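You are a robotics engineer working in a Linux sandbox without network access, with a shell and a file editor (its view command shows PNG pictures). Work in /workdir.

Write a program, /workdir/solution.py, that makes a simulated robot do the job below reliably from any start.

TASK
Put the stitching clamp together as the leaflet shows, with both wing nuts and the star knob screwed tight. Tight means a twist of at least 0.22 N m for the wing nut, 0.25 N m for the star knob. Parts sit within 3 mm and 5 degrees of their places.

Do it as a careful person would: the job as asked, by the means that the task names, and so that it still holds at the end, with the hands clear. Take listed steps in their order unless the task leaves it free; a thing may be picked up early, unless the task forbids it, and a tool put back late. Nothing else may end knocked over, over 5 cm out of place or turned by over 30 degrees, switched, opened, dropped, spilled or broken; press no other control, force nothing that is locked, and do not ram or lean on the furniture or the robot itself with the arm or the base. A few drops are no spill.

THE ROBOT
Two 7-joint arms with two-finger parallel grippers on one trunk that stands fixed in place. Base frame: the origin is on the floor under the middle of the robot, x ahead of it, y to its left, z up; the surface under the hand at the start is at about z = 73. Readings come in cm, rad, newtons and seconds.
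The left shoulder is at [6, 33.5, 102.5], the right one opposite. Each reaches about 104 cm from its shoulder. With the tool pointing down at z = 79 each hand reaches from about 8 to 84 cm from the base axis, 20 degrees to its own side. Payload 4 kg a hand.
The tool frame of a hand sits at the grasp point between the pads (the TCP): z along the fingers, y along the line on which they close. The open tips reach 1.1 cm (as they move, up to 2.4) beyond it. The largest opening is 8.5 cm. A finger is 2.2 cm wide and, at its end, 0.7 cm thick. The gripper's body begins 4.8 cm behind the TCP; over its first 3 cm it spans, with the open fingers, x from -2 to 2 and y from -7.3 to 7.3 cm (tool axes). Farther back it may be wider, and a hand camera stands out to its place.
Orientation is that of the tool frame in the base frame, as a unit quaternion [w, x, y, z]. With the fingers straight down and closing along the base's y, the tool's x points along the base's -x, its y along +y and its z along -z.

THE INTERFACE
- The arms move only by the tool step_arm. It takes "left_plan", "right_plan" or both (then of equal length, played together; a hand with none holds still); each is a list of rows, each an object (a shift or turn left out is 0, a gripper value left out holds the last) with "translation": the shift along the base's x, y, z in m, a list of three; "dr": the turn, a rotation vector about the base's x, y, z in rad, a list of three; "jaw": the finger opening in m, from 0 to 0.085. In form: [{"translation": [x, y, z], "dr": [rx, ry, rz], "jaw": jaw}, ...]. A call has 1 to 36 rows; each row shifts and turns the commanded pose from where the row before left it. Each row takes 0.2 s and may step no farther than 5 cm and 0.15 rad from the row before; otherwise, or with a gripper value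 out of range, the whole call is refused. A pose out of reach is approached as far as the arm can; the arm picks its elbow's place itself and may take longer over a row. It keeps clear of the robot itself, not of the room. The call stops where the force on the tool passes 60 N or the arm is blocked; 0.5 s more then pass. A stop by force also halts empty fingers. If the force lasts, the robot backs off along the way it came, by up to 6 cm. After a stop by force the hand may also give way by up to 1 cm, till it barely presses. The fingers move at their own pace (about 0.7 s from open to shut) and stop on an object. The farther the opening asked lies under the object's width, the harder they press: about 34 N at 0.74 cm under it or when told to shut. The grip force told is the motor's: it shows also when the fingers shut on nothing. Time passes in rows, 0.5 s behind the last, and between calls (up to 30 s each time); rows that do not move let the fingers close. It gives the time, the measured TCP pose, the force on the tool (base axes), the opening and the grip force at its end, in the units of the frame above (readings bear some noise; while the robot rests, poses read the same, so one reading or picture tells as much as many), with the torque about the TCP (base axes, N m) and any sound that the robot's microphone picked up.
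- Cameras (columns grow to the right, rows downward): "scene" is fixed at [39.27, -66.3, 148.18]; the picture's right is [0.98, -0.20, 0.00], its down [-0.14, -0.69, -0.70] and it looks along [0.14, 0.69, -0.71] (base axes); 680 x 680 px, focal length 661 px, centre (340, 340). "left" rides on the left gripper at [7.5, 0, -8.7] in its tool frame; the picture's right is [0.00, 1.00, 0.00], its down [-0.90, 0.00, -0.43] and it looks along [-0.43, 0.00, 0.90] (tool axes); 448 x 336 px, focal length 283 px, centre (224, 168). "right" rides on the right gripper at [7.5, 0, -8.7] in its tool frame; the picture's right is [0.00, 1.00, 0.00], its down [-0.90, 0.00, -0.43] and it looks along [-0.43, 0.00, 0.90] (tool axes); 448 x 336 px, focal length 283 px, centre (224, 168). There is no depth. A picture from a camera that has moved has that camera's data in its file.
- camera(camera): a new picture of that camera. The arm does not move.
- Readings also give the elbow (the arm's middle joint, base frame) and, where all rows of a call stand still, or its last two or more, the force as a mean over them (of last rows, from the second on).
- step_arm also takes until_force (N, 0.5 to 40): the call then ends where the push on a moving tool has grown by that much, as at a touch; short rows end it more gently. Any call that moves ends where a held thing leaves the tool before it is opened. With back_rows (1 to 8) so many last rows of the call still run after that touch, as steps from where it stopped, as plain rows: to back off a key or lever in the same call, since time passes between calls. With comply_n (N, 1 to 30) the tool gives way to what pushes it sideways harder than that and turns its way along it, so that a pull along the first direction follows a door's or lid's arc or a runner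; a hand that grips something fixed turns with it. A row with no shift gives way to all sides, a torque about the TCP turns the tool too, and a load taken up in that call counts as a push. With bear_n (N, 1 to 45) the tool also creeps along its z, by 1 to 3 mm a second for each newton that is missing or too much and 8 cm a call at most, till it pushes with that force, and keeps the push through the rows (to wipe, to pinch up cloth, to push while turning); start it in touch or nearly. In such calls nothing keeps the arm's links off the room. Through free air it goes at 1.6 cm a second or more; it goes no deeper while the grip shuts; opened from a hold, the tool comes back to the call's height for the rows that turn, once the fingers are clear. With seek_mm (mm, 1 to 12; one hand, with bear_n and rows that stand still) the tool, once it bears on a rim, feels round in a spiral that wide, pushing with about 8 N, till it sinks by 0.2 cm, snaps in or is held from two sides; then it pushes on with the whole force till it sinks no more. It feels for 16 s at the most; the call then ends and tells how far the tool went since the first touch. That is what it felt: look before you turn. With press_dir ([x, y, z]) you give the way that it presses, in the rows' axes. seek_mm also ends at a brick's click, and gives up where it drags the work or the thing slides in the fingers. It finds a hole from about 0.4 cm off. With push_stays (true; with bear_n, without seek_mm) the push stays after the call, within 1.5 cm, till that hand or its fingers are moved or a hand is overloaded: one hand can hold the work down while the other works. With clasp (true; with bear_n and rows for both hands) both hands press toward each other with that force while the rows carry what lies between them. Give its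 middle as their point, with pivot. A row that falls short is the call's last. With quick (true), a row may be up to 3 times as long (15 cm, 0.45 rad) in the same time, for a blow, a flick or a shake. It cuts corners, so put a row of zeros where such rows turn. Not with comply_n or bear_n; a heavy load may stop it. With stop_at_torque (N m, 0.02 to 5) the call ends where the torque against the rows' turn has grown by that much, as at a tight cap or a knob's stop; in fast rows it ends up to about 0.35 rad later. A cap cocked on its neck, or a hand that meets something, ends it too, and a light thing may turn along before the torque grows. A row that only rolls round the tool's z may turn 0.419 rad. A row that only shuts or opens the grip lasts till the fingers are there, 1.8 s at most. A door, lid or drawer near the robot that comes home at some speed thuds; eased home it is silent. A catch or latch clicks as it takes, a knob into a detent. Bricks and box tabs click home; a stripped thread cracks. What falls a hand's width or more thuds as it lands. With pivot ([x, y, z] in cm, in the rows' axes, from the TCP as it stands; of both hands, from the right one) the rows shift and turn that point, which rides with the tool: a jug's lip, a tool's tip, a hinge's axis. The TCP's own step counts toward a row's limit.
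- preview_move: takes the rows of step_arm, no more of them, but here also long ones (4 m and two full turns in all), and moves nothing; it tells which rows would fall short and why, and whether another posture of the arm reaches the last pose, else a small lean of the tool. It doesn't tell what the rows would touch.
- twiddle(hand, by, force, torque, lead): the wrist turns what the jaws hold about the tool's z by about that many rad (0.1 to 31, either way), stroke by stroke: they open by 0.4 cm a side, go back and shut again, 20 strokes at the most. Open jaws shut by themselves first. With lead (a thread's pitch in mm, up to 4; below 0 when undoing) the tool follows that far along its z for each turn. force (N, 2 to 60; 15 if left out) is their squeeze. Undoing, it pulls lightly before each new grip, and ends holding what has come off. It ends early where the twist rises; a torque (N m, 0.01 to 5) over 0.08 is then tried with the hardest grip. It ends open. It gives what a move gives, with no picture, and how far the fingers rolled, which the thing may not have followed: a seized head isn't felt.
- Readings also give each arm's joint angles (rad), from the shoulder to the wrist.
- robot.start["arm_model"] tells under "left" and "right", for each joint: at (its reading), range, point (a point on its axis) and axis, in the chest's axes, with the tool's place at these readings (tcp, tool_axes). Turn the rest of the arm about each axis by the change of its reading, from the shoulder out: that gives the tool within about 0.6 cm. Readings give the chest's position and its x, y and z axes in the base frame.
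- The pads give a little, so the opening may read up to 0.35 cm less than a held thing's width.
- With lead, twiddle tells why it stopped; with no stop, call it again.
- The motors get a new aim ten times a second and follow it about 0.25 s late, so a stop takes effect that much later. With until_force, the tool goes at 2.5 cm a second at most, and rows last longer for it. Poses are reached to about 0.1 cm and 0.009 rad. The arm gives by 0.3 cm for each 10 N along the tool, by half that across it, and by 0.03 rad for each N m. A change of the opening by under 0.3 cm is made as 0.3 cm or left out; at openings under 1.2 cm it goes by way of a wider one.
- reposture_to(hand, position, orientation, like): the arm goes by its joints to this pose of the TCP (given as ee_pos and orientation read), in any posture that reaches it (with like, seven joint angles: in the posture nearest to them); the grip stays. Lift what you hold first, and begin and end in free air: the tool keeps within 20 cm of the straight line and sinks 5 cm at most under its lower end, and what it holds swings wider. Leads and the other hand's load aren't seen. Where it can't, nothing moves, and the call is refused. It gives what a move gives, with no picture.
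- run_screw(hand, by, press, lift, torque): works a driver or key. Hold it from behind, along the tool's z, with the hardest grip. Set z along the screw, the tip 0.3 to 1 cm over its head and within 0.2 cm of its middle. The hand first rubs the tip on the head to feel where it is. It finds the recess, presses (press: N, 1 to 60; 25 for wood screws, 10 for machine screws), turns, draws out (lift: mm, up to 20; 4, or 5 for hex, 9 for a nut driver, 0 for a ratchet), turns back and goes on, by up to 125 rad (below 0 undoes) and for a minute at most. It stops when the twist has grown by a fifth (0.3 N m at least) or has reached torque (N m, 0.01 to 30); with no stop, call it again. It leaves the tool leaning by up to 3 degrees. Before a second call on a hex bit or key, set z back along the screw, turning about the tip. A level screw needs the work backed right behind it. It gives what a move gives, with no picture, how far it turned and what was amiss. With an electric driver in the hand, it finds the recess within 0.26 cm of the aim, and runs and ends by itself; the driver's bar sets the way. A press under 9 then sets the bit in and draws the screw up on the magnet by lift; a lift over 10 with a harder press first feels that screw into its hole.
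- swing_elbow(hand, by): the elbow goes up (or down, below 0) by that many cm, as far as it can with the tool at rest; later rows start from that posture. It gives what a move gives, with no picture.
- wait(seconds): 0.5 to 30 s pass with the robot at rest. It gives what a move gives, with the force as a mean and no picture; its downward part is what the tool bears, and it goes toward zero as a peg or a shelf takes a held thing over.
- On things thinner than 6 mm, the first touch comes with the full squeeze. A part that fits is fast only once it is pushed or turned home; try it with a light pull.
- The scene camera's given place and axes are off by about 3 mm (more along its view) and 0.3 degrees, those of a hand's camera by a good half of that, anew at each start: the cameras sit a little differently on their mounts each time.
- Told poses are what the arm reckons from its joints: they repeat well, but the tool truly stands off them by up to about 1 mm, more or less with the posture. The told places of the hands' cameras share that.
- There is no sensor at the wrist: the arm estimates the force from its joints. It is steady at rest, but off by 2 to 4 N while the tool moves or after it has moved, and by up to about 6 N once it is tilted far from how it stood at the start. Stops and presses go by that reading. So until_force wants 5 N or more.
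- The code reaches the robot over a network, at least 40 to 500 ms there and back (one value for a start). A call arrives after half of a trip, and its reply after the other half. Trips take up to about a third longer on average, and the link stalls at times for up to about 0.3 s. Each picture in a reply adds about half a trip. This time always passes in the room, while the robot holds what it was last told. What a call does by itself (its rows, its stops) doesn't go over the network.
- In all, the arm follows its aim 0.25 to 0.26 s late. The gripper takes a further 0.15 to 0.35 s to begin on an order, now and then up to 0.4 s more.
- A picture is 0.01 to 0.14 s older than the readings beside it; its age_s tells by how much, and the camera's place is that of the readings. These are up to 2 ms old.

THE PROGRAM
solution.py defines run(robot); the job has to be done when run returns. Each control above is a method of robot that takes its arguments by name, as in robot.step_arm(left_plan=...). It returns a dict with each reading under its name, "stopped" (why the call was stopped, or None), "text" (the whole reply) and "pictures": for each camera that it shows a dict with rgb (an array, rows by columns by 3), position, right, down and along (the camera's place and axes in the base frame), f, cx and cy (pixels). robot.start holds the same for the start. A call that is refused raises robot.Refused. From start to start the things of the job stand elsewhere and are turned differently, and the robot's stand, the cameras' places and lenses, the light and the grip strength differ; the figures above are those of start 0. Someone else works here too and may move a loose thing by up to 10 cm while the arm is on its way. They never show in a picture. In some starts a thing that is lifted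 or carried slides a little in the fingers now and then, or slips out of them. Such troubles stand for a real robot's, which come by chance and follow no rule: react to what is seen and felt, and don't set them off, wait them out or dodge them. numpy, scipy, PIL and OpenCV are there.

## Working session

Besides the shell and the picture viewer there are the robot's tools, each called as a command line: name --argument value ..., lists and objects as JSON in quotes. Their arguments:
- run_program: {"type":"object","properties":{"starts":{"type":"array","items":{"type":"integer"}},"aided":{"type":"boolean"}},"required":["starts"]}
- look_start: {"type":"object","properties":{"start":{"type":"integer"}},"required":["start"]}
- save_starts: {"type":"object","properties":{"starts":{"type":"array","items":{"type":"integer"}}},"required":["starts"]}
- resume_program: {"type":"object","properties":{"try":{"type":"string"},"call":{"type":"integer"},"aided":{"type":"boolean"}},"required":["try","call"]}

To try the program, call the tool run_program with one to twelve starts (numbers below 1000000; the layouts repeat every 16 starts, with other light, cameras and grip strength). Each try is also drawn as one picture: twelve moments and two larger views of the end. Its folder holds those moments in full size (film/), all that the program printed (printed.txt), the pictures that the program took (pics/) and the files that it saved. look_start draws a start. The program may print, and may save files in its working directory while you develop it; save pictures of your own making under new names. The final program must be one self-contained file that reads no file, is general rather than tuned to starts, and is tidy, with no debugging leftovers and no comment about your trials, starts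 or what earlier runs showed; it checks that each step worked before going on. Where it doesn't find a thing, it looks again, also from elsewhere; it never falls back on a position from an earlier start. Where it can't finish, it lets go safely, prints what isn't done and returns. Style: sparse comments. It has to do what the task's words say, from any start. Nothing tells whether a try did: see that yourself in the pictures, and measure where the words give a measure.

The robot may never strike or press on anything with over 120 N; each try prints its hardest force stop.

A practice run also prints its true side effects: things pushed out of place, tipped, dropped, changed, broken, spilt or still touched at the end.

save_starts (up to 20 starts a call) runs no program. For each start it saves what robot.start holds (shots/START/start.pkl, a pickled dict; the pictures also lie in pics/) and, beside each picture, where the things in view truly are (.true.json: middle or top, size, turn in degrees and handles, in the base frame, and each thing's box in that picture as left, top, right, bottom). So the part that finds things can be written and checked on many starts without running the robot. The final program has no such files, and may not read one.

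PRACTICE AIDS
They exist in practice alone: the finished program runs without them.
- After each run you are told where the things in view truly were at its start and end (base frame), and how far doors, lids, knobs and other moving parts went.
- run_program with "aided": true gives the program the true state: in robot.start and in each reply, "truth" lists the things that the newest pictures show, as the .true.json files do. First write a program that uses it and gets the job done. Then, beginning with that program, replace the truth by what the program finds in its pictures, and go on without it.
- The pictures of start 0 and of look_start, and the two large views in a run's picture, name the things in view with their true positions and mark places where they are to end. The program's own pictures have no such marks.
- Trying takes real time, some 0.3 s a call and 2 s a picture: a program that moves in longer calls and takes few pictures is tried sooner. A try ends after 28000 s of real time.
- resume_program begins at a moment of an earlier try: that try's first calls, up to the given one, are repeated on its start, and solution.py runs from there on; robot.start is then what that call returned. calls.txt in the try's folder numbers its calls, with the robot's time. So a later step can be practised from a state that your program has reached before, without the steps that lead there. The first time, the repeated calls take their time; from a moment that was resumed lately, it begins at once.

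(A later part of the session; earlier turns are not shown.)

```bash
cd /workdir; cat dev/src/c_parts.py dev/src/e_find.py
```

```text
# ---------------------------------------------------------------- the parts, each with z up from the face it rests on

BOLTS, BOLT_TOP, THREAD_PITCH = (-10.75, -4.25, 4.75), 8.17, 0.125
PINS_X, PINS_TOP = 15.0, 3.35
BOARD_THICKNESS = 1.5
BOARD_TOP = 73.0 + BOARD_THICKNESS


def across(profile, half_width):
    return [(x, y, z) for x, z in profile for y in (-half_width, half_width)]


def bolted_jaw():
    s = Shape(0.4)
    tip = [(10.25, 1.76), (12.25, 0), (17.25, 2.0), (17.25, 2.98), (12.75, 2.98)]
    s.slab([(-17.25, 0), *tip[1:], tip[0], (-17.25, 1.76)], 5.0, solid=False)
    s.blocks(box_corners(-17.25, 12.25, -2.5, 2.5, 0, 1.76), across(tip, 2.5))
    s.step = 0.15
    for x in BOLTS:
        s.prism(circle(0.395, 24, x), 5.7, BOLT_TOP - 0.12, rims=(0, 0))
        s.ring(circle(0.31, 12, x), BOLT_TOP)
    for y in (-1.3, 1.3):
        s.ring(circle(0.22, 12, PINS_X, y), PINS_TOP)
    return s.done()


def drilled_jaw():
    s = Shape(0.4)
    tip = [(8.5, 0), (11.1, -1.22), (15.5, -1.22), (15.5, -0.2), (10.5, 1.78)]
    s.slab([(-15.5, 0), *tip, (-15.5, 1.78)], 5.0, solid=False)
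    s.blocks(box_corners(-15.5, 10.5, -2.5, 2.5, 0, 1.78), across(tip, 2.5),
             box_corners(11.1, 15.4, -2.5, 2.5, -1.62, -1.22))
    s.step = 0.1
    for x in BOLTS:
        s.ring(circle(0.44, 16, x - 1.75), 1.78)
    return s.done()


def plate(length, width, thickness, corner, hole, hole_x):
    s = Shape(0.25).prism(rounded(length, width, corner), 0, thickness, rims=(0.5, 1))
    s.step = 0.1
    for x in (-hole_x, hole_x):
        s.ring(circle(hole, 16, x), thickness).ring(circle(hole, 16, x), 0, -1)
    return s.done()


def washer():
    s = Shape(0.15).prism(circle(1.195, 36), 0, 0.2, rims=(0.3, 1))
    return s.ring(circle(0.445, 16), 0.2).ring(circle(0.445, 16), 0, -1).done()


def wing_nut():
    s = Shape(0.12).prism(circle(0.77), 0, 1.0, rims=(0.3, 1), sides=0.4)
    s.ring(circle(0.43, 16), 1.0).ring(circle(0.43, 16), 0, -1)
    wing = np.array([(0.7, 0.27), (1.83, 0.97), (1.88, 1.4), (1.86, 1.78), (1.62, 2.0), (1.08, 2.0), (0.68, 1.0)])
    for side in (-1, 1):
        s.slab(wing * [side, 1], 0.31, rims=(0.7, 0.7), sides=0.7)
    return s.done()


def star_knob():
    star = circle(1, 60) * (1.9 + 0.3 * np.cos(np.arange(60) * PI / 5))[:, None]
    s = Shape(0.15, creases=0.4).prism(star, 1.35, 2.38, solid=False)
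    lobes = np.array([(2.2, 0), (2.0, 0.42), (1.35, 0.75), (-1.35, 0.75), (-2.0, 0.42)])
    lobes = np.vstack([at_height(np.vstack([lobes, -lobes]), z) for z in (1.35, 2.38)])
    s.blocks(*(lobes @ turn(Z * k * PI / 3) for k in range(3)))
    return s.prism(circle(0.8), 0, 1.35, rims=(0.5, 0), sides=0.5).done()


def spring():
    s = Shape(0.12).prism(circle(0.68), 0.1, 3.36, rims=(0.8, 0.8), sides=0.6)
    for z, facing in itertools.product(np.linspace(0.55, 2.85, 6), (-1, 1)):
        s.ring(circle(0.65), z, facing, 0.8)
    return s.ring(circle(0.5), 3.36, 1, 0.6).ring(circle(0.5), 0.1, -1, 0.6).blocks(at_height(circle(0.68), 0).tolist() + [Z]).done()


# the tool's yaw, the width, the fingertips' height and how much higher they may be, a cost, a shift along x,
# the turn by which the fingers square the part, the tool's pitches, and how far the width may shrink as the part turns
Grip = namedtuple("Grip", "yaw width tips spare cost along skew pitches slack",
                  defaults=(0, 0, 0, tuple(np.arange(-12, 13) / 4), 0))
# log red/green, log green/blue and log brightness against the board's green; size and height of the top face
Face = namedtuple("Face", "colour length width height")


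@dataclass(eq=False)
class Part:
    name: str
    shape: Shape
    period: float
    grips: tuple = ()
    face: Face = None
    stand: float = 0.0
    threaded: bool = False
    most_tilt: float = 180
    bears: tuple = ()


def plate_grips(tips, spare):
    return tuple(Grip(0, 5.0, tips, spare, abs(along) / 3, along) for along in (0, -3, 3))


def corner_grips(outline):
    for yaw in (k * PI / 12 for k in range(12) if k % 6):
        width = round(float(np.ptp(outline @ (-math.sin(yaw), math.cos(yaw)))), 1)
        yield Grip(yaw, width, 0, 0.15, 4, pitches=(-0.25, 0, 0.25), slack=width - np.ptp(outline, axis=0).min())


def washer_grips():
    """The rim well inside the pads' lower corners; a washer that lies flat leaves them only the very corner."""
    for pitch in np.arange(-5, 6) / 4:
        sin, cos = math.sin(pitch), math.cos(pitch)
        yield Grip(0, 2.35, 0.1 - 0.4 * cos - 0.5 * abs(sin), 0.15, 0, 0.6 * sin - 0.5 * np.sign(sin) * cos, pitches=(pitch,))
    for pitch in (-0.25, 0.25):
        yield Grip(0, 2.35, -0.4, 0.6, 1.5, -2.2 * pitch, pitches=(pitch,))


BOLTED_JAW = Part("bolted jaw", bolted_jaw(), 2 * PI, face=Face((0.46, 0.13, 0.36), 34.5, 5, 1.9), most_tilt=0)
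DRILLED_JAW = Part("drilled jaw", drilled_jaw(), 2 * PI, (Grip(0, 5.0, 0.1, 0.9, along=-1),),
                   Face((0.44, 0.1, 0.5), 31, 5, 4.0), stand=0.75, most_tilt=30)
PAD = Part("jaw pad", plate(5, 4.3, 0.4, 0.48, 0.3, 1.3), PI,
           (Grip(0, 4.3, 0, 0.15), Grip(PI / 2, 5.0, 0, 0.15, 1), *corner_grips(rounded(5, 4.3, 0.48))),
           Face((0.66, 0.05, -0.2), 5, 4.3, 1.0), stand=0.8, most_tilt=90)
SPACER = Part("spacer", plate(12.5, 5, 3, 0.35, 0.45, 3.25), PI, plate_grips(1.0, 0.9), Face((0.62, 0.05, -0.7), 12.5, 5, 2.6))
SHIM = Part("shim", plate(12.5, 5, 0.4, 0.38, 0.45, 3.25), PI, plate_grips(-0.2, 0.32), Face((0.76, 0.32, 0), 12.5, 5, 1.0),
            stand=0.8)
SPRING = Part("spring", spring(), 0, (Grip(0, 1.38, 1.4, 0.8),), most_tilt=90)
WASHER = Part("washer", washer(), 0, tuple(washer_grips()), stand=0.8, most_tilt=36)
NUT = Part("wing nut", wing_nut(), PI, (*(Grip(yaw, 1.52, 0.25, 0.45, 2.4 * abs(yaw), skew=yaw) for yaw in (0, 0.5, -0.5)),
                                        *(Grip(PI / 2, 3.7, 0.25, 1.0, 2 + abs(x), x) for x in (0, 0.5, -0.5)),
                                        Grip(0, 0.31, 1.05, 0.55, 5, 1.4), Grip(0, 0.31, 1.05, 0.55, 5, -1.4)), threaded=True)
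KNOB = Part("star knob", star_knob(), PI / 3, (Grip(0, 4.0, 1.1, 0.6), Grip(PI / 6, 4.35, 1.1, 0.6, 1.2)), threaded=True)

# the leaflet's order; each seat is in the bolted jaw's frame
STEPS = [(PAD, flat_pose(PINS_X, 0, 2.98, PI / 2)), (SPACER, flat_pose(-7.5, 0, 1.76, 0)), (SHIM, flat_pose(-7.5, 0, 4.76, 0)),
         (SPRING, flat_pose(BOLTS[2], 0, 1.76, 0)), (DRILLED_JAW, flat_pose(1.75, 0, 5.16, 0)),
         *((WASHER, flat_pose(x, 0, 6.94, 0)) for x in BOLTS),
         *((part, flat_pose(x, 0, 7.14, 0)) for part, x in zip((NUT, NUT, KNOB), BOLTS))]


def entry_height(part, seat):
    """How far above its seat a part first meets the pins or bolts."""
    return (PINS_TOP if part is PAD else BOLT_TOP) - seat[2, 3]


# ---------------------------------------------------------------- the gripper, in its tool frame

MOUNT = pose((7.5, 0, -8.7), turn(Y * -0.4445) @ turn(Z * PI / 2))
WIDEST = 8.5


def open_fingers():
    s = Shape(0.15)
    lines = [((-1.1, 4.27, -2.4), (-1.1, 4.27, 0.8), -Y), ((-0.8, 4.27, 1.13), (0.8, 4.27, 1.13), -Y),
             ((1.14, 4.37, 0.69), (1.14, 4.78, 0.69), X), ((1.14, 4.88, 0.55), (1.14, 4.88, -2.55), X),
             ((1.14, 4.5, -2.67), (1.14, 4.83, -2.67), X)]
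    for (a, b, normal), mirror in itertools.product(lines, (np.ones(3), np.array([1, -1, 1]))):
        s.edge(a * mirror, b * mirror, normal * mirror, normal * mirror, crease=True)
    return s.blocks(box_corners(-0.1, 0.1, -4.7, 4.7, -0.9, -0.7)).done()


OPEN_FINGERS = open_fingers()


def finger_reach(opening):
    return float(np.interp(opening, (0, 1, 2.4, 4, 5, 6, 7, 8.5), (2.45, 2.44, 2.38, 2.23, 2.08, 1.88, 1.63, 1.09)))


def gripper_boxes(opening):
    """Rows of x0, x1, y0, y1, z0, z1: the two pads first, then the rest of the fingers, the body and the cameras."""
    tip, half = finger_reach(opening), opening / 2
    finger = [(-1.1, 1.1, half, half + 0.72, tip - 3.8, tip), (-1.0, 1.0, half, half + 1.3, tip - 4.4, tip - 0.6),
              (-1.6, 1.6, half, half + 3.3, tip - 6.5, tip - 4.2), (-2.0, 2.0, half, 6.4 + 0.13 * opening, -9.6, tip - 6.2)]
    boxes = [b for x0, x1, y0, y1, z0, z1 in finger for b in ((x0, x1, y0, y1, z0, z1), (x0, x1, -y1, -y0, z0, z1))]
    return np.array(boxes + [(-2, 2, -4.2, 4.2, -10, -4.8), (-4, 4, -4, 4, -34, -9.8), (-5.7, -3, -2.5, 2.5, -12.5, -8.1),
                             (6.5, 10.1, -1.8, 1.8, -12.5, -8.1), (3, 8.2, -5, 5, -19, -12.5)])


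@functools.lru_cache(None)
def gripper_cloud(opening, boxes=None):
    """Points on the gripper, each with the share of a margin that it has to keep above things."""
    clouds = []
    for box in gripper_boxes(opening)[:boxes]:
        spacing = np.clip(-box[5] / 6, 0.55, 1.6)
        grid = np.stack(np.meshgrid(*(np.linspace(a, b, 2 + int((b - a) / spacing)) for a, b in box.reshape(3, 2))), -1)
        clouds.append(grid[(np.isclose(grid, box[::2]) | np.isclose(grid, box[1::2])).any(-1)])
    cloud, tip = np.vstack(clouds), finger_reach(opening)
    return np.column_stack([cloud, np.clip((tip - cloud[:, 2] - 1) / 4, 0, 1)])


# ---------------------------------------------------------------- finding things

CELL = 0.25
BOARD = Shape(1.0).prism(rounded(69.8, 29.7, 0.1), -BOARD_THICKNESS, 0, rims=(0, 1), sides=0).done()
# what is fixed to the board, in its frame: the stands for the parts and a peg
FIXTURES = [box_corners(-11.3, -9.7, -10, -4, 0, 2.37), box_corners(4.2, 5.8, -10, -4, 0, 2.37),
            box_corners(-28.3, -26.7, -5, 4, 0, 0.75), box_corners(-28.2, -26.8, -10.9, -8.1, 0, 0.75),
            box_corners(23, 24, 9.6, 10.6, 0, 1.2), *(box_corners(x - 0.5, x + 0.5, -10, -9, 0, 0.75) for x in (21, 26.5, 32))]
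LEAFLET_WIDTH, LEAFLET_SIDE = 42.0, [(-0.9, 0), (12.4, 26.8), (14.5, 26.8), (19.5, 0)]
Sighting = namedtuple("Sighting", "T share evidence")
UNSEEN = Sighting(None, 0.0, -NEVER)


def plan_of(views, images, frame, xs, ys, z, covers=()):
    """The mean of the views' images at the given heights, the fainter the fewer views show a cell."""
    gx, gy = np.meshgrid(xs, ys)
    points = carry(frame, np.dstack([gx, gy, np.broadcast_to(z, gx.shape)]))
    total, count = np.zeros(gx.shape), np.zeros(gx.shape)
    for view, image in zip(views, images):
        pixels = view.project(points).astype(np.float32)
        seen = cv2.remap(view.uncovered(covers), pixels, None, cv2.INTER_NEAREST)
        total += seen * cv2.remap(image.astype(np.float32), pixels, None, cv2.INTER_LINEAR)
        count += seen
    return (total / (count + 0.2)).astype(np.float32)


def turned_plans(plan, xs, ys, yaws):
    """For each yaw: the plan resampled with its columns along that yaw, and the map from its cells to x, y."""
    n = int(math.hypot(len(xs), len(ys)))
    for yaw in yaws:
        R = turn(Z * yaw)[:2, :2]
        M = np.column_stack([R, np.array([len(xs), len(ys)]) / 2 - R @ [n / 2, n / 2]])
        place = M * CELL + [[0, 0, xs[0]], [0, 0, ys[0]]]
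        yield yaw, cv2.warpAffine(plan, M, (n, n), flags=cv2.INTER_LINEAR | cv2.WARP_INVERSE_MAP), place


def box_mean(plan, length, width):
    return cv2.blur(plan, (int(length / CELL) | 1, int(width / CELL) | 1))


def disc(radius):
    return cv2.getStructuringElement(cv2.MORPH_ELLIPSE, (2 * round(radius / CELL) + 1,) * 2)


def peaks(score, apart, count):
    for _ in range(count):
        _, best, _, at = cv2.minMaxLoc(score)
        cv2.circle(score, at, int(apart / CELL), 0, -1)
        yield best, at


def oblongs(plan, xs, ys, length, width, yaws, count):
    """The best places for a filled oblong with nothing round it: (score, x, y, yaw) each."""
    share, found, kept = length * width / ((length + 2) * (width + 2)), [], []
    for yaw, image, place in turned_plans(plan, xs, ys, yaws):
        inside = box_mean(image, length, width)
        score = inside - 0.7 * (box_mean(image, length + 2, width + 2) - share * inside) / (1 - share)
        found += [(best, *(place @ [*at, 1]), yaw) for best, at in peaks(score, 4, 2 * count) if best > 0.12]
    for one in sorted(found, reverse=True):
        gaps = [math.dist(one[1:3], other[1:3]) for other in kept]
        rivals = sum(abs(math.cos(yaw) * (one[2] - y) - math.sin(yaw) * (one[1] - x)) < 3 for _, x, y, yaw in kept)
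        if min(gaps, default=NEVER) > 4 and rivals < 3:
            kept.append(one)
    return kept[:count]


def find_board(views):
    """The board's pose, with x along it to the right, and the share of its outline that shows."""
    xs, ys = np.arange(10, 90, CELL), np.arange(-70, 70, CELL)
    plan = plan_of(views, [v.green for v in views], np.eye(4), xs, ys, BOARD_TOP)
    for _, x, y, yaw in oblongs(plan, xs, ys, 70, 30, np.radians(np.arange(-130, -49, 1.5)), 1):
        return fit(BOARD, flat_pose(x, y, BOARD_TOP, yaw), views, [1, 1, 0, 0, 0, 0.03], (8, 5, 3, 2, 1.5))
    return None, 0


def find_leaflet(views, board, covers):
    """The corners of the leaflet's stand, whose foot is the nearest long straight edge behind the board."""
    xs, ys = np.arange(-55, 55, CELL), np.arange(15.5, 40, CELL)
    images = [v.edges_along(v.camera[:3, :3].T @ board[:3, 0]) for v in views]
    plan, found = plan_of(views, images, board, xs, ys, -BOARD_THICKNESS, covers), []
    for yaw, image, place in turned_plans(plan, xs, ys, np.radians(np.arange(-20, 20.1, 0.5))):
        score = box_mean(image, LEAFLET_WIDTH, CELL)
        for row in np.flatnonzero(score.max(1) > 0.17):
            found.append((score[row].max(), *(place @ [score[row].argmax(), row, 1]), yaw))
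    if not found:
        return leaflet_at(board @ flat_pose(0, 17.5, -BOARD_THICKNESS, 0), 110)
    best = max(found)[0]
    nearest = min(one[2] for one in found if one[0] > 0.75 * best)
    _, x, y, yaw = max(one for one in found if one[2] < nearest + 0.6)
    return leaflet_at(board @ flat_pose(x, y, -BOARD_THICKNESS, yaw), LEAFLET_WIDTH + 3)


def leaflet_at(foot, width):
    return carry(foot, [(x, y, z) for x in (-width / 2, width / 2) for y, z in LEAFLET_SIDE])


def spots(views, frame, xs, ys, levels, covers):
    """Places where the pictures show something small and finely drawn, and others with something small and dark."""
    busy = [v.busy() for v in views]
    dark = [np.clip((-0.1 - v.tint[..., 2]) / 0.25, 0, 1) * (v.tint[..., 0] > 0.15) * (v.tint[..., 1] < 0.05) for v in views]
    fine, blots = 0, 0
    for level in levels:
        fine = np.maximum(fine, plan_of(views, busy, frame, xs, ys, level + 0.7, covers))
        plan = plan_of(views, dark, frame, xs, ys, level + 1.9, covers)
        inner, outer = (cv2.filter2D(plan, -1, disc(r) / np.float32(disc(r).sum())) for r in (1.5, 3.5))
        blots = np.maximum(blots, 1.6 * (inner - outer))
    heights = np.broadcast_to(levels[0], fine.shape)
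    return [[carry(frame, [xs[i], ys[j], heights[j, i]]) for best, (i, j) in found if best > 0.3]
            for found in (peaks(fine, 1.9, 24), peaks(blots, 3, 4))]


def turns_for(part, heading, level):
    """The turns in which the part lies on level ground, or else the ones in which it may lean."""
    if part.face and part is not PAD:
        yaws = [heading + a + b for a in np.arange(0, part.period, PI) for b in (-0.06, 0, 0.06)]
        pitches, rolls = ((0,), (0,)) if level else (np.arange(-3, 4) * 0.14, np.arange(-7, 8) * PI / 14)
        return [turn(Z * y) @ turn(Y * p) @ turn(X * r) for y in yaws for p in pitches for r in rolls
                if abs(math.degrees(r)) < part.most_tilt + 1]
    if level:
        lying = [turn(Z * a) @ turn(Y * PI / 2) for a in np.arange(0, PI, 0.13) if part is SPRING]
        return [turn(Z * a) for a in np.arange(0, part.period + 1e-3, 0.13)] + lying
    leans = [turn(tilt * np.array([math.cos(a), math.sin(a), 0]))
             for tilt in np.radians(np.arange(18, part.most_tilt + 1, 18))
             for a in np.linspace(0, 2 * PI, 1 + int(19 * math.sin(tilt)), endpoint=False)]
    return [lean @ turn(Z * a) for lean in leans for a in np.arange(0, part.period + 1e-3, 0.35)]


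def freedom(part, T):
    """How a fit may move a part from this pose."""
    level = tilt_of(T) < 0.03 or part is SPRING and abs(tilt_of(T) - PI / 2) < 0.03
    return LEVEL if level else LEANING


def sighting(part, T, views, blockers=()):
    share, length = agreement(part.shape, T, views, blockers)
    share *= min(1, 2 * length / (1 + sum(view.outline(part.shape, T)[3].sum() for view in views)))
    share -= 0.05 * (freedom(part, T) is LEANING)
    return Sighting(T, share, (share - 0.3) * length * part.shape.step / len(views))


def recognise(part, views, place, board, heading=0.0, level=True, span=1.2, blockers=()):
    """The pose near a place, resting on the board, the table or the place's height, that fits the pictures best."""
    shape, height = part.shape, place[2] - board[2, 3]
    views = sorted((v for v in views if v.shows(place)), key=lambda v: norm(v.camera[:3, 3] - place))[:4]
    if not views:
        return UNSEEN
    outside = (np.abs(carry(inverse(board), place)[:2]) - (35, 15)).max()
    overhang = span if level else norm(np.ptp(shape.hull, axis=0)) / 2
    heights = [0] * bool(outside < span) + [-BOARD_THICKNESS] * bool(outside > -overhang) + [height] * bool(height > 1)
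    if part.stand and level and outside < 0:
        heights.append(part.stand)
    steps = np.linspace(-span, span, 15)
    offsets, guesses = place - Z * height + list(itertools.product(steps, steps, heights)), []
    for R in turns_for(part, heading, level):
        places = offsets - [*(R @ shape.middle)[:2], (shape.hull @ R[2]).min()]
        merit = sum(v.merits(shape, R, places, blockers) for v in views)
        guesses.append((merit.max(), pose(places[merit.argmax()], R)))
    guesses.sort(key=lambda guess: -guess[0])
    count, spread, reaches = (3, LEVEL, (4, 2.5, 2, 1.5)) if level else (30, LEANING, (6, 5, 4, 3, 2, 1.5))
    fits = [fit(shape, T, views, spread, reaches, blockers)[0] for _, T in guesses[:count]]
    found = [sighting(part, T, views, blockers) for T in fits if math.degrees(tilt_of(T)) < part.most_tilt + 10]
    return max(found, key=lambda s: s.evidence, default=UNSEEN)


def identify(part, views, places, board, **how):
    """The best fit at any of the places: on level ground or, if that isn't convincing, leaning."""
    def best(level):
        found = [recognise(part, views, T[:3, 3], board, yaw_of(T), level, **how) for T in places]
        return max(found, key=lambda s: s.evidence, default=UNSEEN)

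    plain = best(True)
    return max(plain, best(False), key=lambda s: s.share) if plain.share < 0.68 and part.most_tilt else plain


def shows_colour(view, part, T):
    points = carry(T, list(itertools.product(np.linspace(-1.8, 1.8, 5), (-1.4, -0.8, 0.8, 1.4), (0.4,))))
    tints = [view.tint[tuple(np.rint(view.project(p)[::-1]).astype(int))] for p in points if view.shows(p)]
    return bool(tints) and (np.median(tints, 0)[:2] > np.subtract(part.face.colour[:2], (0.07, 0.1))).all()


def find_large(part, views, board, covers, above=0.0, slant=0.0):
    """Looks for a part by its colour, which is deeper on a slanting face, then fits its shape."""
    xs, ys, plan = np.arange(-55, 55, CELL), np.arange(-19, 34, CELL), 0
    for colour, _, _, height in (part.face, *part.bears):
        colour = colour + slant * np.array([0.17, 0.24, -0.4])
        images = [np.exp(-0.5 * (((v.tint - colour) / (0.1, 0.1 + 0.05 * slant, 0.45)) ** 2).sum(2)) for v in views]
        plan = np.maximum(plan, plan_of(views, images, board, xs, ys, above + height, covers))
    _, length, width, _ = part.face
    yaws = np.radians(np.arange(0, 180, 1.5 if length > 20 else 5))
    places = [board @ flat_pose(x, y, above, yaw) for _, x, y, yaw in oblongs(plan, xs, ys, length, width, yaws, 6 if length > 20 else 3)]
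    return identify(part, views, places, board, span=2.0)
```

```bash
cd /workdir; cat dev/src/a_geom.py dev/src/b_shape.py dev/src/d_vision.py dev/src/dev_log.py; cat dev/inject2.py dev/p3.py dev/brief.sh; ls dev
```

```text
"""Assembles the stitching clamp. Lengths are in cm, angles in rad, poses are 4 x 4 matrices."""
import contextlib
import functools
import itertools
import math
from collections import namedtuple
from dataclasses import dataclass, replace

import cv2
import numpy as np
from scipy.spatial import ConvexHull
from scipy.spatial.transform import Rotation

X, Y, Z = np.eye(3)
DOWN = np.diag([-1.0, 1.0, -1.0])
PI, NEVER = math.pi, math.inf


class Trouble(Exception):
    """A step didn't go as it should."""


class Missed(Trouble):
    """The fingers came up without the part."""


# ---------------------------------------------------------------- poses

def turn(vector):
    return cv2.Rodrigues(np.asarray(vector, float))[0]


def turn_of(R):
    return Rotation.from_matrix(R).as_rotvec()


def pose(p=(0, 0, 0), R=np.eye(3)):
    T = np.eye(4)
    T[:3, :3], T[:3, 3] = R, p
    return T


def flat_pose(x, y, z, yaw):
    return pose((x, y, z), turn(Z * yaw))


def inverse(T):
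    return pose(-T[:3, :3].T @ T[:3, 3], T[:3, :3].T)


def carry(T, points):
    return np.asarray(points, float) @ T[:3, :3].T + T[:3, 3]


def shifted(T, by):
    return pose(T[:3, 3] + by, T[:3, :3])


def raised_to(T, z):
    return shifted(T, Z * max(z - T[2, 3], 0))


def turned(T, about, by):
    R = turn(by)
    return pose(about + R @ (T[:3, 3] - about), R @ T[:3, :3])


def yaw_of(T):
    return math.atan2(T[1, 0], T[0, 0])


def tilt_of(T):
    return math.acos(np.clip(T[2, 2], -1, 1))


def wrapped(angle, period=2 * PI):
    return (angle + period / 2) % period - period / 2


def unit(v):
    return v / (np.linalg.norm(v, axis=-1, keepdims=True) + 1e-12)


def norm(v):
    return float(np.linalg.norm(v))


# ---------------------------------------------------------------- shapes

def circle(r, n=24, x=0.0, y=0.0):
    a = np.arange(n) * 2 * PI / n
    return np.stack([x + r * np.cos(a), y + r * np.sin(a)], 1)


def rounded(length, width, r):
    a = np.linspace(0, PI / 2, 5)
    corner = np.stack([length / 2 - r + r * np.cos(a), width / 2 - r + r * np.sin(a)], 1)
    return np.vstack([corner, corner[::-1] * [-1, 1], -corner, corner[::-1] * [1, -1]])


def at_height(outline, z):
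    return np.column_stack([outline, np.full(len(outline), z)])


def box_corners(x0, x1, y0, y1, z0, z1):
    return np.array(list(itertools.product((x0, x1), (y0, y1), (z0, z1))), float)


def half_spaces(points):
    return np.unique(ConvexHull(points).equations.round(5), axis=0)


def hidden_by(solids, points, eye, shrink=0.04):
    """Which points have a convex solid between them and the eye."""
    hidden = np.zeros(len(points), bool)
    for planes in solids:
        here = points @ planes[:, :3].T + planes[:, 3] + shrink
        there = planes[:, :3] @ eye + planes[:, 3] + shrink
        t = here / (here - there + 1e-12)
        enter = np.where(here > 0, np.where(there < 0, t, 2), 0).max(1)
        leave = np.where((here <= 0) & (there > 0), t, 1).min(1)
        hidden |= enter < leave
    return hidden


class Shape:
    """Convex pieces, and samples along the edges, each with its tangent and the normals of its two faces."""

    def __init__(self, step, creases=1.0):
        self.step, self.creases, self.rows, self.pieces = step, creases, [], []

    def edge(self, a, b, n1, n2, weight=1.0, crease=None):
        length = norm(b - a)
        n = max(1, round(length / self.step))
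        sharp = n1 @ n2 < 0.7 if crease is None else crease
        for t in (np.arange(n) + 0.5) / n:
            self.rows.append([*(a + t * (b - a)), *unit(b - a), *n1, *n2, sharp, weight * length / n / self.step])

    def loft(self, low, high, rims=(1.0, 1.0), sides=1.0, solid=True):
        axis = unit(high.mean(0) - low.mean(0))
        low2, high2 = np.roll(low, -1, 0), np.roll(high, -1, 0)
        if np.cross(low - low.mean(0), low2 - low.mean(0)).sum(0) @ axis < 0:
            return self.loft(low[::-1], high[::-1], rims, sides, solid)
        normals = unit(np.cross(low2 - low, high - low))
        for i, n in enumerate(normals):
            for a, b, other, weight in ((low[i], high[i], normals[i - 1], sides), (low[i], low2[i], -axis, rims[0]),
                                        (high[i], high2[i], axis, rims[1])):
                if weight:
                    self.edge(a, b, n, other, weight)
        return self.blocks(np.vstack([low, high])) if solid else self

    def prism(self, outline, z0, z1, **how):
        return self.loft(at_height(outline, z0), at_height(outline, z1), **how)

    def slab(self, profile, thickness, **how):
        faces = [np.insert(np.array(profile, float), 1, y, axis=1) for y in (-thickness / 2, thickness / 2)]
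        return self.loft(*faces, **how)

    def ring(self, outline, z, facing=1, weight=1.0):
        points = at_height(outline, z)
        for a, b in zip(points, np.roll(points, -1, 0)):
            self.edge(a, b, Z * facing, Z * facing, weight, crease=True)
        return self

    def blocks(self, *corner_sets):
        self.pieces += [np.array(corners, float) for corners in corner_sets]
        return self

    def add(self, other, T, weight=1.0):
        rows = np.array(other.rows, float)
        rows[:, :12] = (rows[:, :12].reshape(-1, 3) @ T[:3, :3].T).reshape(-1, 12)
        rows[:, :3] += T[:3, 3]
        rows[:, 13] *= weight
        self.rows += rows.tolist()
        return self.blocks(*other.at(T))

    def at(self, T):
        return [carry(T, corners) for corners in self.pieces]

    def done(self):
        rows = np.array(self.rows, float)
        self.points, self.tangents, self.n1, self.n2 = (rows[:, i:i + 3] for i in (0, 3, 6, 9))
        self.sharp, self.weights = rows[:, 12] > 0, rows[:, 13]
        self.solids = [half_spaces(corners) for corners in self.pieces]
        corners = np.vstack(self.pieces)
        self.hull = corners[ConvexHull(corners).vertices]
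        self.middle = (corners.min(0) + corners.max(0)) / 2
        return self

    def visible(self, eye):
        ray = eye - self.points
        front1, front2 = (ray * self.n1).sum(1) > 0, (ray * self.n2).sum(1) > 0
        index = np.flatnonzero(np.where(self.sharp, front1 | front2, front1 != front2))
        index = index[~hidden_by(self.solids, self.points[index], eye)]
        return index, self.weights[index] * np.where((front1 & front2)[index], self.creases, 1)


# ---------------------------------------------------------------- fitting shapes to pictures

# how far a fit may shift and turn a thing along x, y and z
LEVEL, LEANING = (0.3, 0.3, 0.005, 0.002, 0.002, 0.15), (0.3, 0.3, 0.2, 0.15, 0.15, 0.15)


def told_camera(picture):
    axes = np.stack([picture["right"], picture["down"], picture["along"]], 1)
    return pose(picture["position"], Rotation.from_matrix(axes).as_matrix())


def tint_of(rgb):
    light = np.log(cv2.GaussianBlur(rgb.astype(np.float32), (0, 0), 1.0) + 1)
    return np.dstack([light[..., 0] - light[..., 1], light[..., 1] - light[..., 2], light[..., 1]])


class View:
    """A picture with its camera's pose and the solids that block part of it."""

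    def __init__(self, picture, camera, covers=()):
        self.rgb, self.f = np.ascontiguousarray(picture["rgb"][..., :3]), picture["f"]
        self.centre = np.array([picture["cx"], picture["cy"]]) - 0.5
        self.size = np.array(self.rgb.shape[1::-1])
        self.camera, self.covers, self.fingers = camera, covers, [half_spaces(c) for c in covers]
        smooth = 20 * np.sqrt(cv2.GaussianBlur(self.rgb.astype(np.float32), (0, 0), 0.7) + 20)
        self.gx, self.gy = cv2.Scharr(smooth, -1, 1, 0) / 32, cv2.Scharr(smooth, -1, 0, 1) / 32
        self.grain = float(np.median(np.linalg.norm(self.gx[::3, ::3], axis=2)))
        tint = tint_of(self.rgb)
        self.green = (tint[..., 0] < -0.13) & (tint[..., 1] > -0.04) & (tint[..., 2] > 2.7)
        self.tint = tint - (np.median(tint[self.green], 0) if self.green.sum() > 2000 else np.float32([-0.28, 0.1, 4.55]))
        self.maps = None
        self.scale = self.f / max(camera[2, 3] - BOARD_TOP, 10)

    def project(self, points):
        q = (np.asarray(points, float) - self.camera[:3, 3]) @ self.camera[:3, :3]
        return q[..., :2] / np.maximum(q[..., 2:], 1e-3) * self.f + self.centre

    def rays(self, pixels):
        q = (np.asarray(pixels, float) - self.centre) / self.f
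        return unit(np.concatenate([q, np.ones_like(q[..., :1])], -1) @ self.camera[:3, :3].T)

    def holds(self, pixels, margin=4):
        return ((pixels > margin) & (pixels < self.size - 1 - margin)).all(-1)

    def shows(self, point):
        return self.holds(self.project(point), 8) and not hidden_by(self.fingers, np.array([point]), self.camera[:3, 3])[0]

    def uncovered(self, covers=()):
        """1 where neither the fingers nor any of the given convex bodies show."""
        mask = np.ones(self.rgb.shape[:2], np.float32)
        for corners in [*self.covers, *covers]:
            outline = cv2.convexHull(np.clip(self.project(corners), -2e4, 2e4).astype(np.int32))
            cv2.fillConvexPoly(mask, outline, 0)
        return cv2.erode(mask, np.ones((5, 5)), borderValue=0)

    def clarity(self, strength):
        return np.clip((strength - 2 * self.grain) / (4 + 3 * self.grain), 0, 1)

    def edges_along(self, direction):
        """How clearly each pixel lies on an edge that runs in the given direction of the picture."""
        c, s = (float(v) for v in unit(direction[:2]))
        over, along = (np.sqrt(((self.gx * a + self.gy * b) ** 2).sum(2)) for a, b in ((-s, c), (c, s)))
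        return self.clarity(over - 0.8 * along)

    def busy(self):
        """How much edge there is round each pixel in all directions at once."""
        xx, yy, xy = ((a * b).sum(2) for a, b in ((self.gx, self.gx), (self.gy, self.gy), (self.gx, self.gy)))
        weight = self.clarity(np.sqrt(xx + yy)) / (xx + yy + 1e-6)
        xx, yy, xy = (cv2.GaussianBlur(a * weight, (0, 0), 0.8 * self.scale) for a in (xx, yy, xy))
        return xx + yy - np.sqrt((xx - yy) ** 2 + 4 * xy ** 2)

    def merits(self, shape, R, places, blockers):
        """For many places close together: by how much the shape's outline there lies on edges more than by chance."""
        if self.maps is None:
            blur = max(1.0, 0.11 * self.scale)
            maps = [cv2.GaussianBlur(self.edges_along(turn(Z * k * PI / 8)[:, 1]), (0, 0), blur) for k in range(8)]
            self.maps = np.array([m - 0.5 * cv2.GaussianBlur(m, (0, 0), 6 * blur) - 0.1 / blur for m in maps])
        mean, middle = places.mean(0), R @ shape.middle
        _, pixels, normals, weights = self.outline(shape, pose(mean, R), blockers)
        bins = np.rint(np.arctan2(normals[:, 1], normals[:, 0]) * 8 / PI).astype(int) % 8
        shifts = np.rint(self.project(places + middle) - self.project(mean + middle)).astype(int)
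        pixels, (width, height) = np.rint(pixels).astype(int), self.size
        index = (bins * height + pixels[:, 1]) * width + pixels[:, 0] + (shifts[:, 1] * width + shifts[:, 0])[:, None]
        return self.maps.take(index, mode="clip") @ weights

    def nearest_edges(self, pixels, normals, reach):
        """For each pixel: how far along its normal the likeliest edge lies, and how strong that is."""
        steps = np.arange(-reach - 0.5, reach + 0.6, 0.5)
        sideways, slope = normals[:, ::-1] * [1, -1], 0
        for k in (-1, 0, 1):
            at = (pixels[:, None] + steps[:, None] * normals[:, None] + k * sideways[:, None]).astype(np.float32)
            gx, gy = (cv2.remap(g, at, None, cv2.INTER_CUBIC) for g in (self.gx, self.gy))
            slope = slope + gx * normals[:, None, :1] + gy * normals[:, None, 1:]
        strength = np.linalg.norm(slope, axis=2) / 3
        inner = strength[:, 1:-1]
        peak = (inner >= strength[:, :-2]) & (inner > strength[:, 2:])
        merit = peak * np.sqrt(inner) * np.exp(-0.5 * (steps[1:-1] / reach) ** 2)
        i, j = np.arange(len(pixels)), merit.argmax(1) + 1
        a, b, c = strength[i, j - 1], strength[i, j], strength[i, j + 1]
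        return steps[j] + 0.25 * np.clip((a - c) / (a - 2 * b + c - 1e-9), -1, 1), b * (merit.max(1) > 0)

    def outline(self, shape, T, blockers=()):
        """The shape's edge samples that this view shows: places, pixels, pixel normals and weights."""
        eye = self.camera[:3, 3]
        index, weights = shape.visible(carry(inverse(T), eye))
        points = carry(T, shape.points[index])
        pixels = self.project(points)
        along = self.project(points + 0.01 * shape.tangents[index] @ T[:3, :3].T) - pixels
        seen = self.holds(pixels) & ~hidden_by([*self.fingers, *blockers], points, eye)
        foreshortening = np.linalg.norm(along, axis=1) * np.linalg.norm(points - eye, axis=1) / (0.01 * self.f)
        weights = weights * np.minimum(foreshortening, 1)
        return points[seen], pixels[seen], unit(along[seen])[:, ::-1] * [1, -1], weights[seen]

    def match(self, shape, T, reach, blockers=()):
        """Outline points, the pixels that a cm's shift moves each, their offsets to edges, weights and clarity."""
        points, pixels, normals, weights = self.outline(shape, T, blockers)
        if not len(points):
            return np.zeros((0, 3)), np.zeros((0, 3)), np.zeros(0), np.zeros(0), np.zeros(0)
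        offsets, strength = self.nearest_edges(pixels, normals, reach)
        depth = (points - self.camera[:3, 3]) @ self.camera[:3, 2]
        gain = np.column_stack([normals * self.f, -(normals * (pixels - self.centre)).sum(1)]) / depth[:, None]
        return points, gain @ self.camera[:3, :3].T, offsets, weights, self.clarity(strength)


def robust_step(J, offsets, weights, so_far, reach):
    """A Gauss-Newton step in units of the prior's spread."""
    step = np.zeros(J.shape[1])
    for _ in range(5):
        w = weights / (1 + ((offsets - J @ step) / (0.3 * reach)) ** 2) / (0.5 * reach) ** 2
        step = np.linalg.solve((J.T * w) @ J + np.eye(len(step)), (J.T * w) @ offsets - so_far)
    return step


def agreement(shape, T, views, blockers=()):
    """The share of the visible outline that lies on an edge, and how much of the outline is visible."""
    _, _, offsets, weights, clarity = map(np.concatenate, zip(*(v.match(shape, T, 1.5, blockers) for v in views)))
    return float((weights * clarity * np.exp(-0.5 * (offsets / 0.9) ** 2)).sum() / (weights.sum() + 3)), float(weights.sum())


def fit(shape, T, views, spread, reaches=(6, 4, 2.5, 1.5), blockers=(), axes=np.eye(3)):
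    """Moves the shape onto the pictures' edges; gives its pose and the share of its outline that then lies on edges."""
    scale = np.kron(np.eye(2), axes) * spread
    so_far = np.zeros(6)
    for reach in reaches:
        points, gain, offsets, weights, clarity = map(np.concatenate, zip(*(v.match(shape, T, reach, blockers) for v in views)))
        middle = carry(T, shape.middle)
        J = np.hstack([gain, np.cross(points - middle, gain)]) @ scale
        step = robust_step(J, offsets, weights * clarity, so_far, reach)
        so_far += step
        T = shifted(turned(T, middle, (scale @ step)[3:]), (scale @ step)[:3])
    return T, agreement(shape, T, views, blockers)[0]


def best_fit(shape, guesses, views, spread, **how):
    return max((fit(shape, T, views, spread, **how) for T in guesses), key=lambda result: result[1])


import pickle, time, traceback
np.set_printoptions(precision=3, suppress=True, linewidth=220, legacy="1.25")
LOG = open("log.txt", "w")
KEPT = []
T0 = time.time()
def log(*a):
    print(*a, file=LOG, flush=True)
def P(T):
    return f"[{T[0,3]:.2f} {T[1,3]:.2f} {T[2,3]:.2f} y{math.degrees(yaw_of(T)):.1f} t{math.degrees(tilt_of(T)):.1f}]"
def log_move(h, rows, options):
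    r = h.reply; n = h.name; p = h.posture(h.tool)
    extra = {k: v for k, v in r.items() if not k.startswith(("left", "right", "chest", "stopped")) and k not in ("text", "pictures", "truth", "clock", "stopped")}
    log(f"      {r['clock']:.1f} {n[0]} n{len(rows)} {h.tool[:3,3].round(2)} e{(h.tool[:3,3]-h.aim[:3,3]).round(2)} roll {h.roll:.2f}/{p.yaw-p.middle:.2f} q6 {r[n+'_joint angles'][5]:.2f}/{p.bend:.2f} ez{r[n+'_elbow'][2]:.0f} w{h.opening} {r[n+'_finger_force']} F{np.round(r[n+'_force'],1)} Tz{h.torque}", options or "", (h.stopped or "")[:200 if "left the" in (h.stopped or "") else 75], extra or "")
def keep(view, h=None):
    d = dict(rgb=view.rgb, f=view.f, hand=h.name if h else None, camera=view.camera, tool=getattr(view, "tool", None), opening=h.opening if h else None, held=h.load.held if h.load else None, part=h.load.part.name if h.load else None)
    view.number = len(KEPT); KEPT.append(0)
    with open("views.pkl", "ab") as f:
        pickle.dump(d, f)
    log(f"      view {view.number}")
TRUE={'drilled clamp jaw':'drilled jaw','jaw pad':'jaw pad','spacer block':'spacer','leather shim':'shim','clamp spring':'spring','clamp washer':'washer','wing nut':'wing nut','star knob':'star knob'}
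def log_truth(h, believed, T, share):
    part = h.load.part; mid = carry(believed, part.shape.middle)
    c = [np.array(t["centre"]) for t in h.last.get("truth", []) if TRUE.get(t["name"]) == part.name and "centre" in t]
    c = min(c, key=lambda p: norm(p - mid), default=None)
    log("  inhand", part.name, "fit", ((carry(T, part.shape.middle) - mid) @ h.tool[:3, :3]).round(2), round(share, 2), "true", c is not None and ((c - mid) @ h.tool[:3, :3]).round(2))
DEV = {}
def begin(job):
    rng = np.random.default_rng(int(abs(np.dot(job.hands[0].robot.start["left_ee_pos"], (1e6, 1e4, 1e2)))) + int(job.hands[0].robot.start["pictures"]["scene"]["rgb"].sum()) + SEED)
    drops = {int(k): int(rng.integers(0, 6)) for k in rng.choice(11, COUNT, replace=False, p=np.divide(WEIGHTS, sum(WEIGHTS)))}
    log("START", drops)
    plain = Hand.play
    def play(self, rows, **options):
        k = len(job.fitted)
        if self.load and k in drops and not options:
            drops[k] -= 1
            if drops[k] < 0:
                del drops[k]
                i = int(rng.integers(len(rows) // 3, len(rows)))
                rows = list(rows[:i + 5]) + [STILL] * 8
                rows[i] = (*rows[i][:2], self.opening + 1.0)
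                rows[i + 4] = (*rows[i + 4][:2], 0)
                log("  INJECT", self.load.part.name, i, P(self.tool))
        return plain(self, rows, **options)
    Hand.play = play
DEV["begin"] = begin
SEED, COUNT, WEIGHTS = 0, 3, (3, 1, 1.5, 1.5, 1, 2, 2, 2, 1, 1, 1)
DEV["turn"] = 6
#!/bin/bash
# one line per step
for d in "$@"; do echo "== $d"; python3 - "$d" <<'P'
import sys,re
out=[];t=''
for l in open(f'/workdir/runs/{sys.argv[1]}/log.txt'):
    s=l.strip()
    if l.startswith('      '):
        if not s.startswith('view'): t=s.split()[0]
        if 'stopped' in s and 'until_force' not in s: out[-1]+=' !'+s[s.index('stopped'):][:60]
        continue
    if s.startswith('STEP'): out.append(f'{t} {s[5:]}:')
    elif s.startswith('way'): w=s.split(); i=w.index('pitch'); out[-1]+=f" way({w[i-2]},{w[i-1][0]},p{w[i+1]},{re.search(r'yaw=([-0-9.]+)',s).group(1)[:4]})"
    elif s.startswith('inspect'): out[-1]+=' i'+s.split()[-1]+(s.split()[-2][:-1] if float(s.split()[-2][1:-1])>2 else '')
    elif s.startswith('identify'): out[-1]+=' id'+s.split()[-1]+s.split()[-2][:-1]
    elif s.startswith('last look'): out[-1]+=' ll'+s.split()[-2]
    elif s.startswith('touch'): out[-1]+=' d'+s.split()[-1]
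    elif s.startswith('circle'): out[-1]+=' c'+s.split()[-1]
    elif s.startswith('left to'): out[-1]+=' L'+s.split()[-1]
    elif s.startswith('on seat'): out[-1]+=' S'+s[s.index('['):]
    elif s.startswith('base'): out[-1]+=' b'+s.split()[-1]
    elif s.startswith('MISSED'): out[-1]+=' MISSED'
    elif s.startswith('coloured') and 'False' in s: out[-1]+=' NOCOL'
    elif s.startswith('INJECT'): out[-1]+=' INJECT'
    elif s.startswith('drag'): out[-1]+=' DRAG'+s[s.rindex('['):]
    elif s.startswith('twist'): out[-1]+=' '+s.split()[1]
    elif s.startswith('examine'): out[-1]+=' EX'+re.sub(r'\s+',' ',s[7:]).replace("'","")
    elif s.startswith(('TROUBLE','END','no look','Trace')): out[-1]+='\n     '+s
    elif s.startswith('preview') and 'every row' not in s: out[-1]+=' PV:'+s[8:70]
print('\n'.join(out))
P
done
base0.py
brief.sh
build.sh
e10.py
e11.py
e12.py
e2.py
e3.py
e4.py
e5.py
e6.py
e7.py
e8.py
e9.py
e_.py
ed.py
inject.py
inject2.py
lib.py
mount_left.pkl
mount_right.pkl
o1.py
o2.py
o3.py
o4.py
o5.py
odd_poses.pkl
off1.py
off10.py
off11.py
off12.py
off13.py
off14.py
off15.py
off16.py
off17.py
off18.py
off19.py
off2.py
off20.py
off21.py
off22.py
off23.py
off24.py
off25.py
off3.py
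off4.py
off5.py
off6.py
off7.py
off8.py
off9.py
off_fit.py
p1.py
p2.py
p3.py
sights.pkl
src
src_021
src_old
t1.py
t2.py
t3.py
t4.py
t5.py
t6.py
t7.py
util.py
which.py
```

```bash
cd /workdir; cat dev/lib.py; cat dev/off17.py; ls runs/022_start33 | head -30; ls runs/022_start33 | wc -l
```

```text
"""offline helpers"""
import glob,pickle,sys,types
for _f in sorted(glob.glob('/workdir/dev/src/[a-z]_*.py')): exec(compile(open(_f).read(),_f,'exec'))
sys.path.insert(0,'/workdir/dev')
from util import grid
np.set_printoptions(precision=3,suppress=True,linewidth=200)
PARTS={p.name:p for p in (BOLTED_JAW,DRILLED_JAW,PAD,SPACER,SHIM,SPRING,WASHER,NUT,KNOB)}
SHAPES={k:p.shape for k,p in PARTS.items()}
def log(*a): print(*a)
def keep(*v): pass
def P(T):
    return f"[{T[0,3]:.2f} {T[1,3]:.2f} {T[2,3]:.2f} y{math.degrees(yaw_of(T)):.1f} t{math.degrees(tilt_of(T)):.1f}]"
def load_raw(run):
    out=[]
    with open(glob.glob(f'/workdir/runs/{run}*/views.pkl')[0],'rb') as f:
        while True:
            try: out.append(pickle.load(f))
            except EOFError: break
    return out
def as_view(d):
    H,W=d['rgb'].shape[:2]
    v=View(dict(rgb=d['rgb'],f=d['f'],cx=W/2,cy=H/2),d['camera'],[carry(d['tool'],box_corners(*b)) for b in gripper_boxes(d['opening'])[:9]+[-0.1,0.1,-0.05,0.05,0,0.05]]); v.tool=d['tool']; v.opening=d['opening']; v.hand=d['hand']
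    return v
def overlay(v,items,scale=3,box=None,gamma=0.75,blockers=()):
    im=cv2.resize((255*(v.rgb/255.)**gamma).astype('u1'),None,fx=scale,fy=scale,interpolation=cv2.INTER_CUBIC)
    allp=[]
    for k,(sh,T) in enumerate(items):
        sh=SHAPES[sh] if isinstance(sh,str) else sh
        uv=(v.outline(sh,T,blockers)[1]+.5)*scale-.5
        for u in uv:
            cv2.circle(im,(int(u[0]+.5),int(u[1]+.5)),0 if scale<3 else 1,[(255,0,0),(255,0,255),(0,255,255),(255,255,0)][k%4],-1)
        allp.append(uv)
    if box:
        c=allp[0].mean(0) if len(allp[0]) else np.array(im.shape[1::-1])/2
        x=int(np.clip(c[0]-box/2,0,im.shape[1]-box)); y=int(np.clip(c[1]-box/2,0,im.shape[0]-box)); im=im[y:y+box,x:x+box]
    return im
TRUE={'bolted clamp jaw':'bolted jaw','drilled clamp jaw':'drilled jaw','jaw pad':'jaw pad','spacer block':'spacer','leather shim':'shim','clamp spring':'spring','clamp washer':'washer','wing nut':'wing nut','star knob':'star knob','stitching clamp work board':'board','stitching clamp leaflet':'leaflet'}
def survey_set(n):
    folder=glob.glob(f'/workdir/runs/0[01][09]_start{n}')[0]
    meta=pickle.load(open(folder+'/meta.pkl','rb'))
    V=[as_view(d) for d in load_raw(folder.split('/')[-1]+'/../'+folder.split('/')[-1][:-0 or None])] if False else []
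    with open(folder+'/views.pkl','rb') as f:
        while True:
            try: V.append(as_view(pickle.load(f)))
            except EOFError: break
    things={}
    for t in meta['things']: things.setdefault(TRUE[t['name']],[]).append(t)
    return V,meta['tags'],things,meta
DEV = {}
from lib import *
import re,time
def sets(run):
    R=load_raw(run); out=[]; cur=[]; step=None; steps=[]
    for l in open(f'/workdir/runs/{run}/log.txt'):
        s=l.strip()
        if s.startswith('STEP'): cur=[]; step=s; steps+= [s] if s.endswith(' 0') else []
        elif s.startswith('view'): cur.append(int(s.split()[1]))
        elif s.startswith('SURVEY'): out.append((step,len(steps)-1,[as_view(R[i]) for i in cur],s))
    return out
if __name__=='__main__':
  for run in sys.argv[1:]:
    for step,n,V,s in sets(run):
        w=Workplace.__new__(Workplace); w.fitted=STEPS[:n]; clamp=w.clamp_with()
        board,_=find_board(V); t=time.time()
        f=find_large(clamp,V,board,[])
        print(run,step,len(V),s[s.index('base'):],'->',P(f.T),round(f.share,2),round(time.time()-t,1))
calls.txt
film
film.png
log.txt
pics
printed.txt
solution.py
views.pkl
8
```

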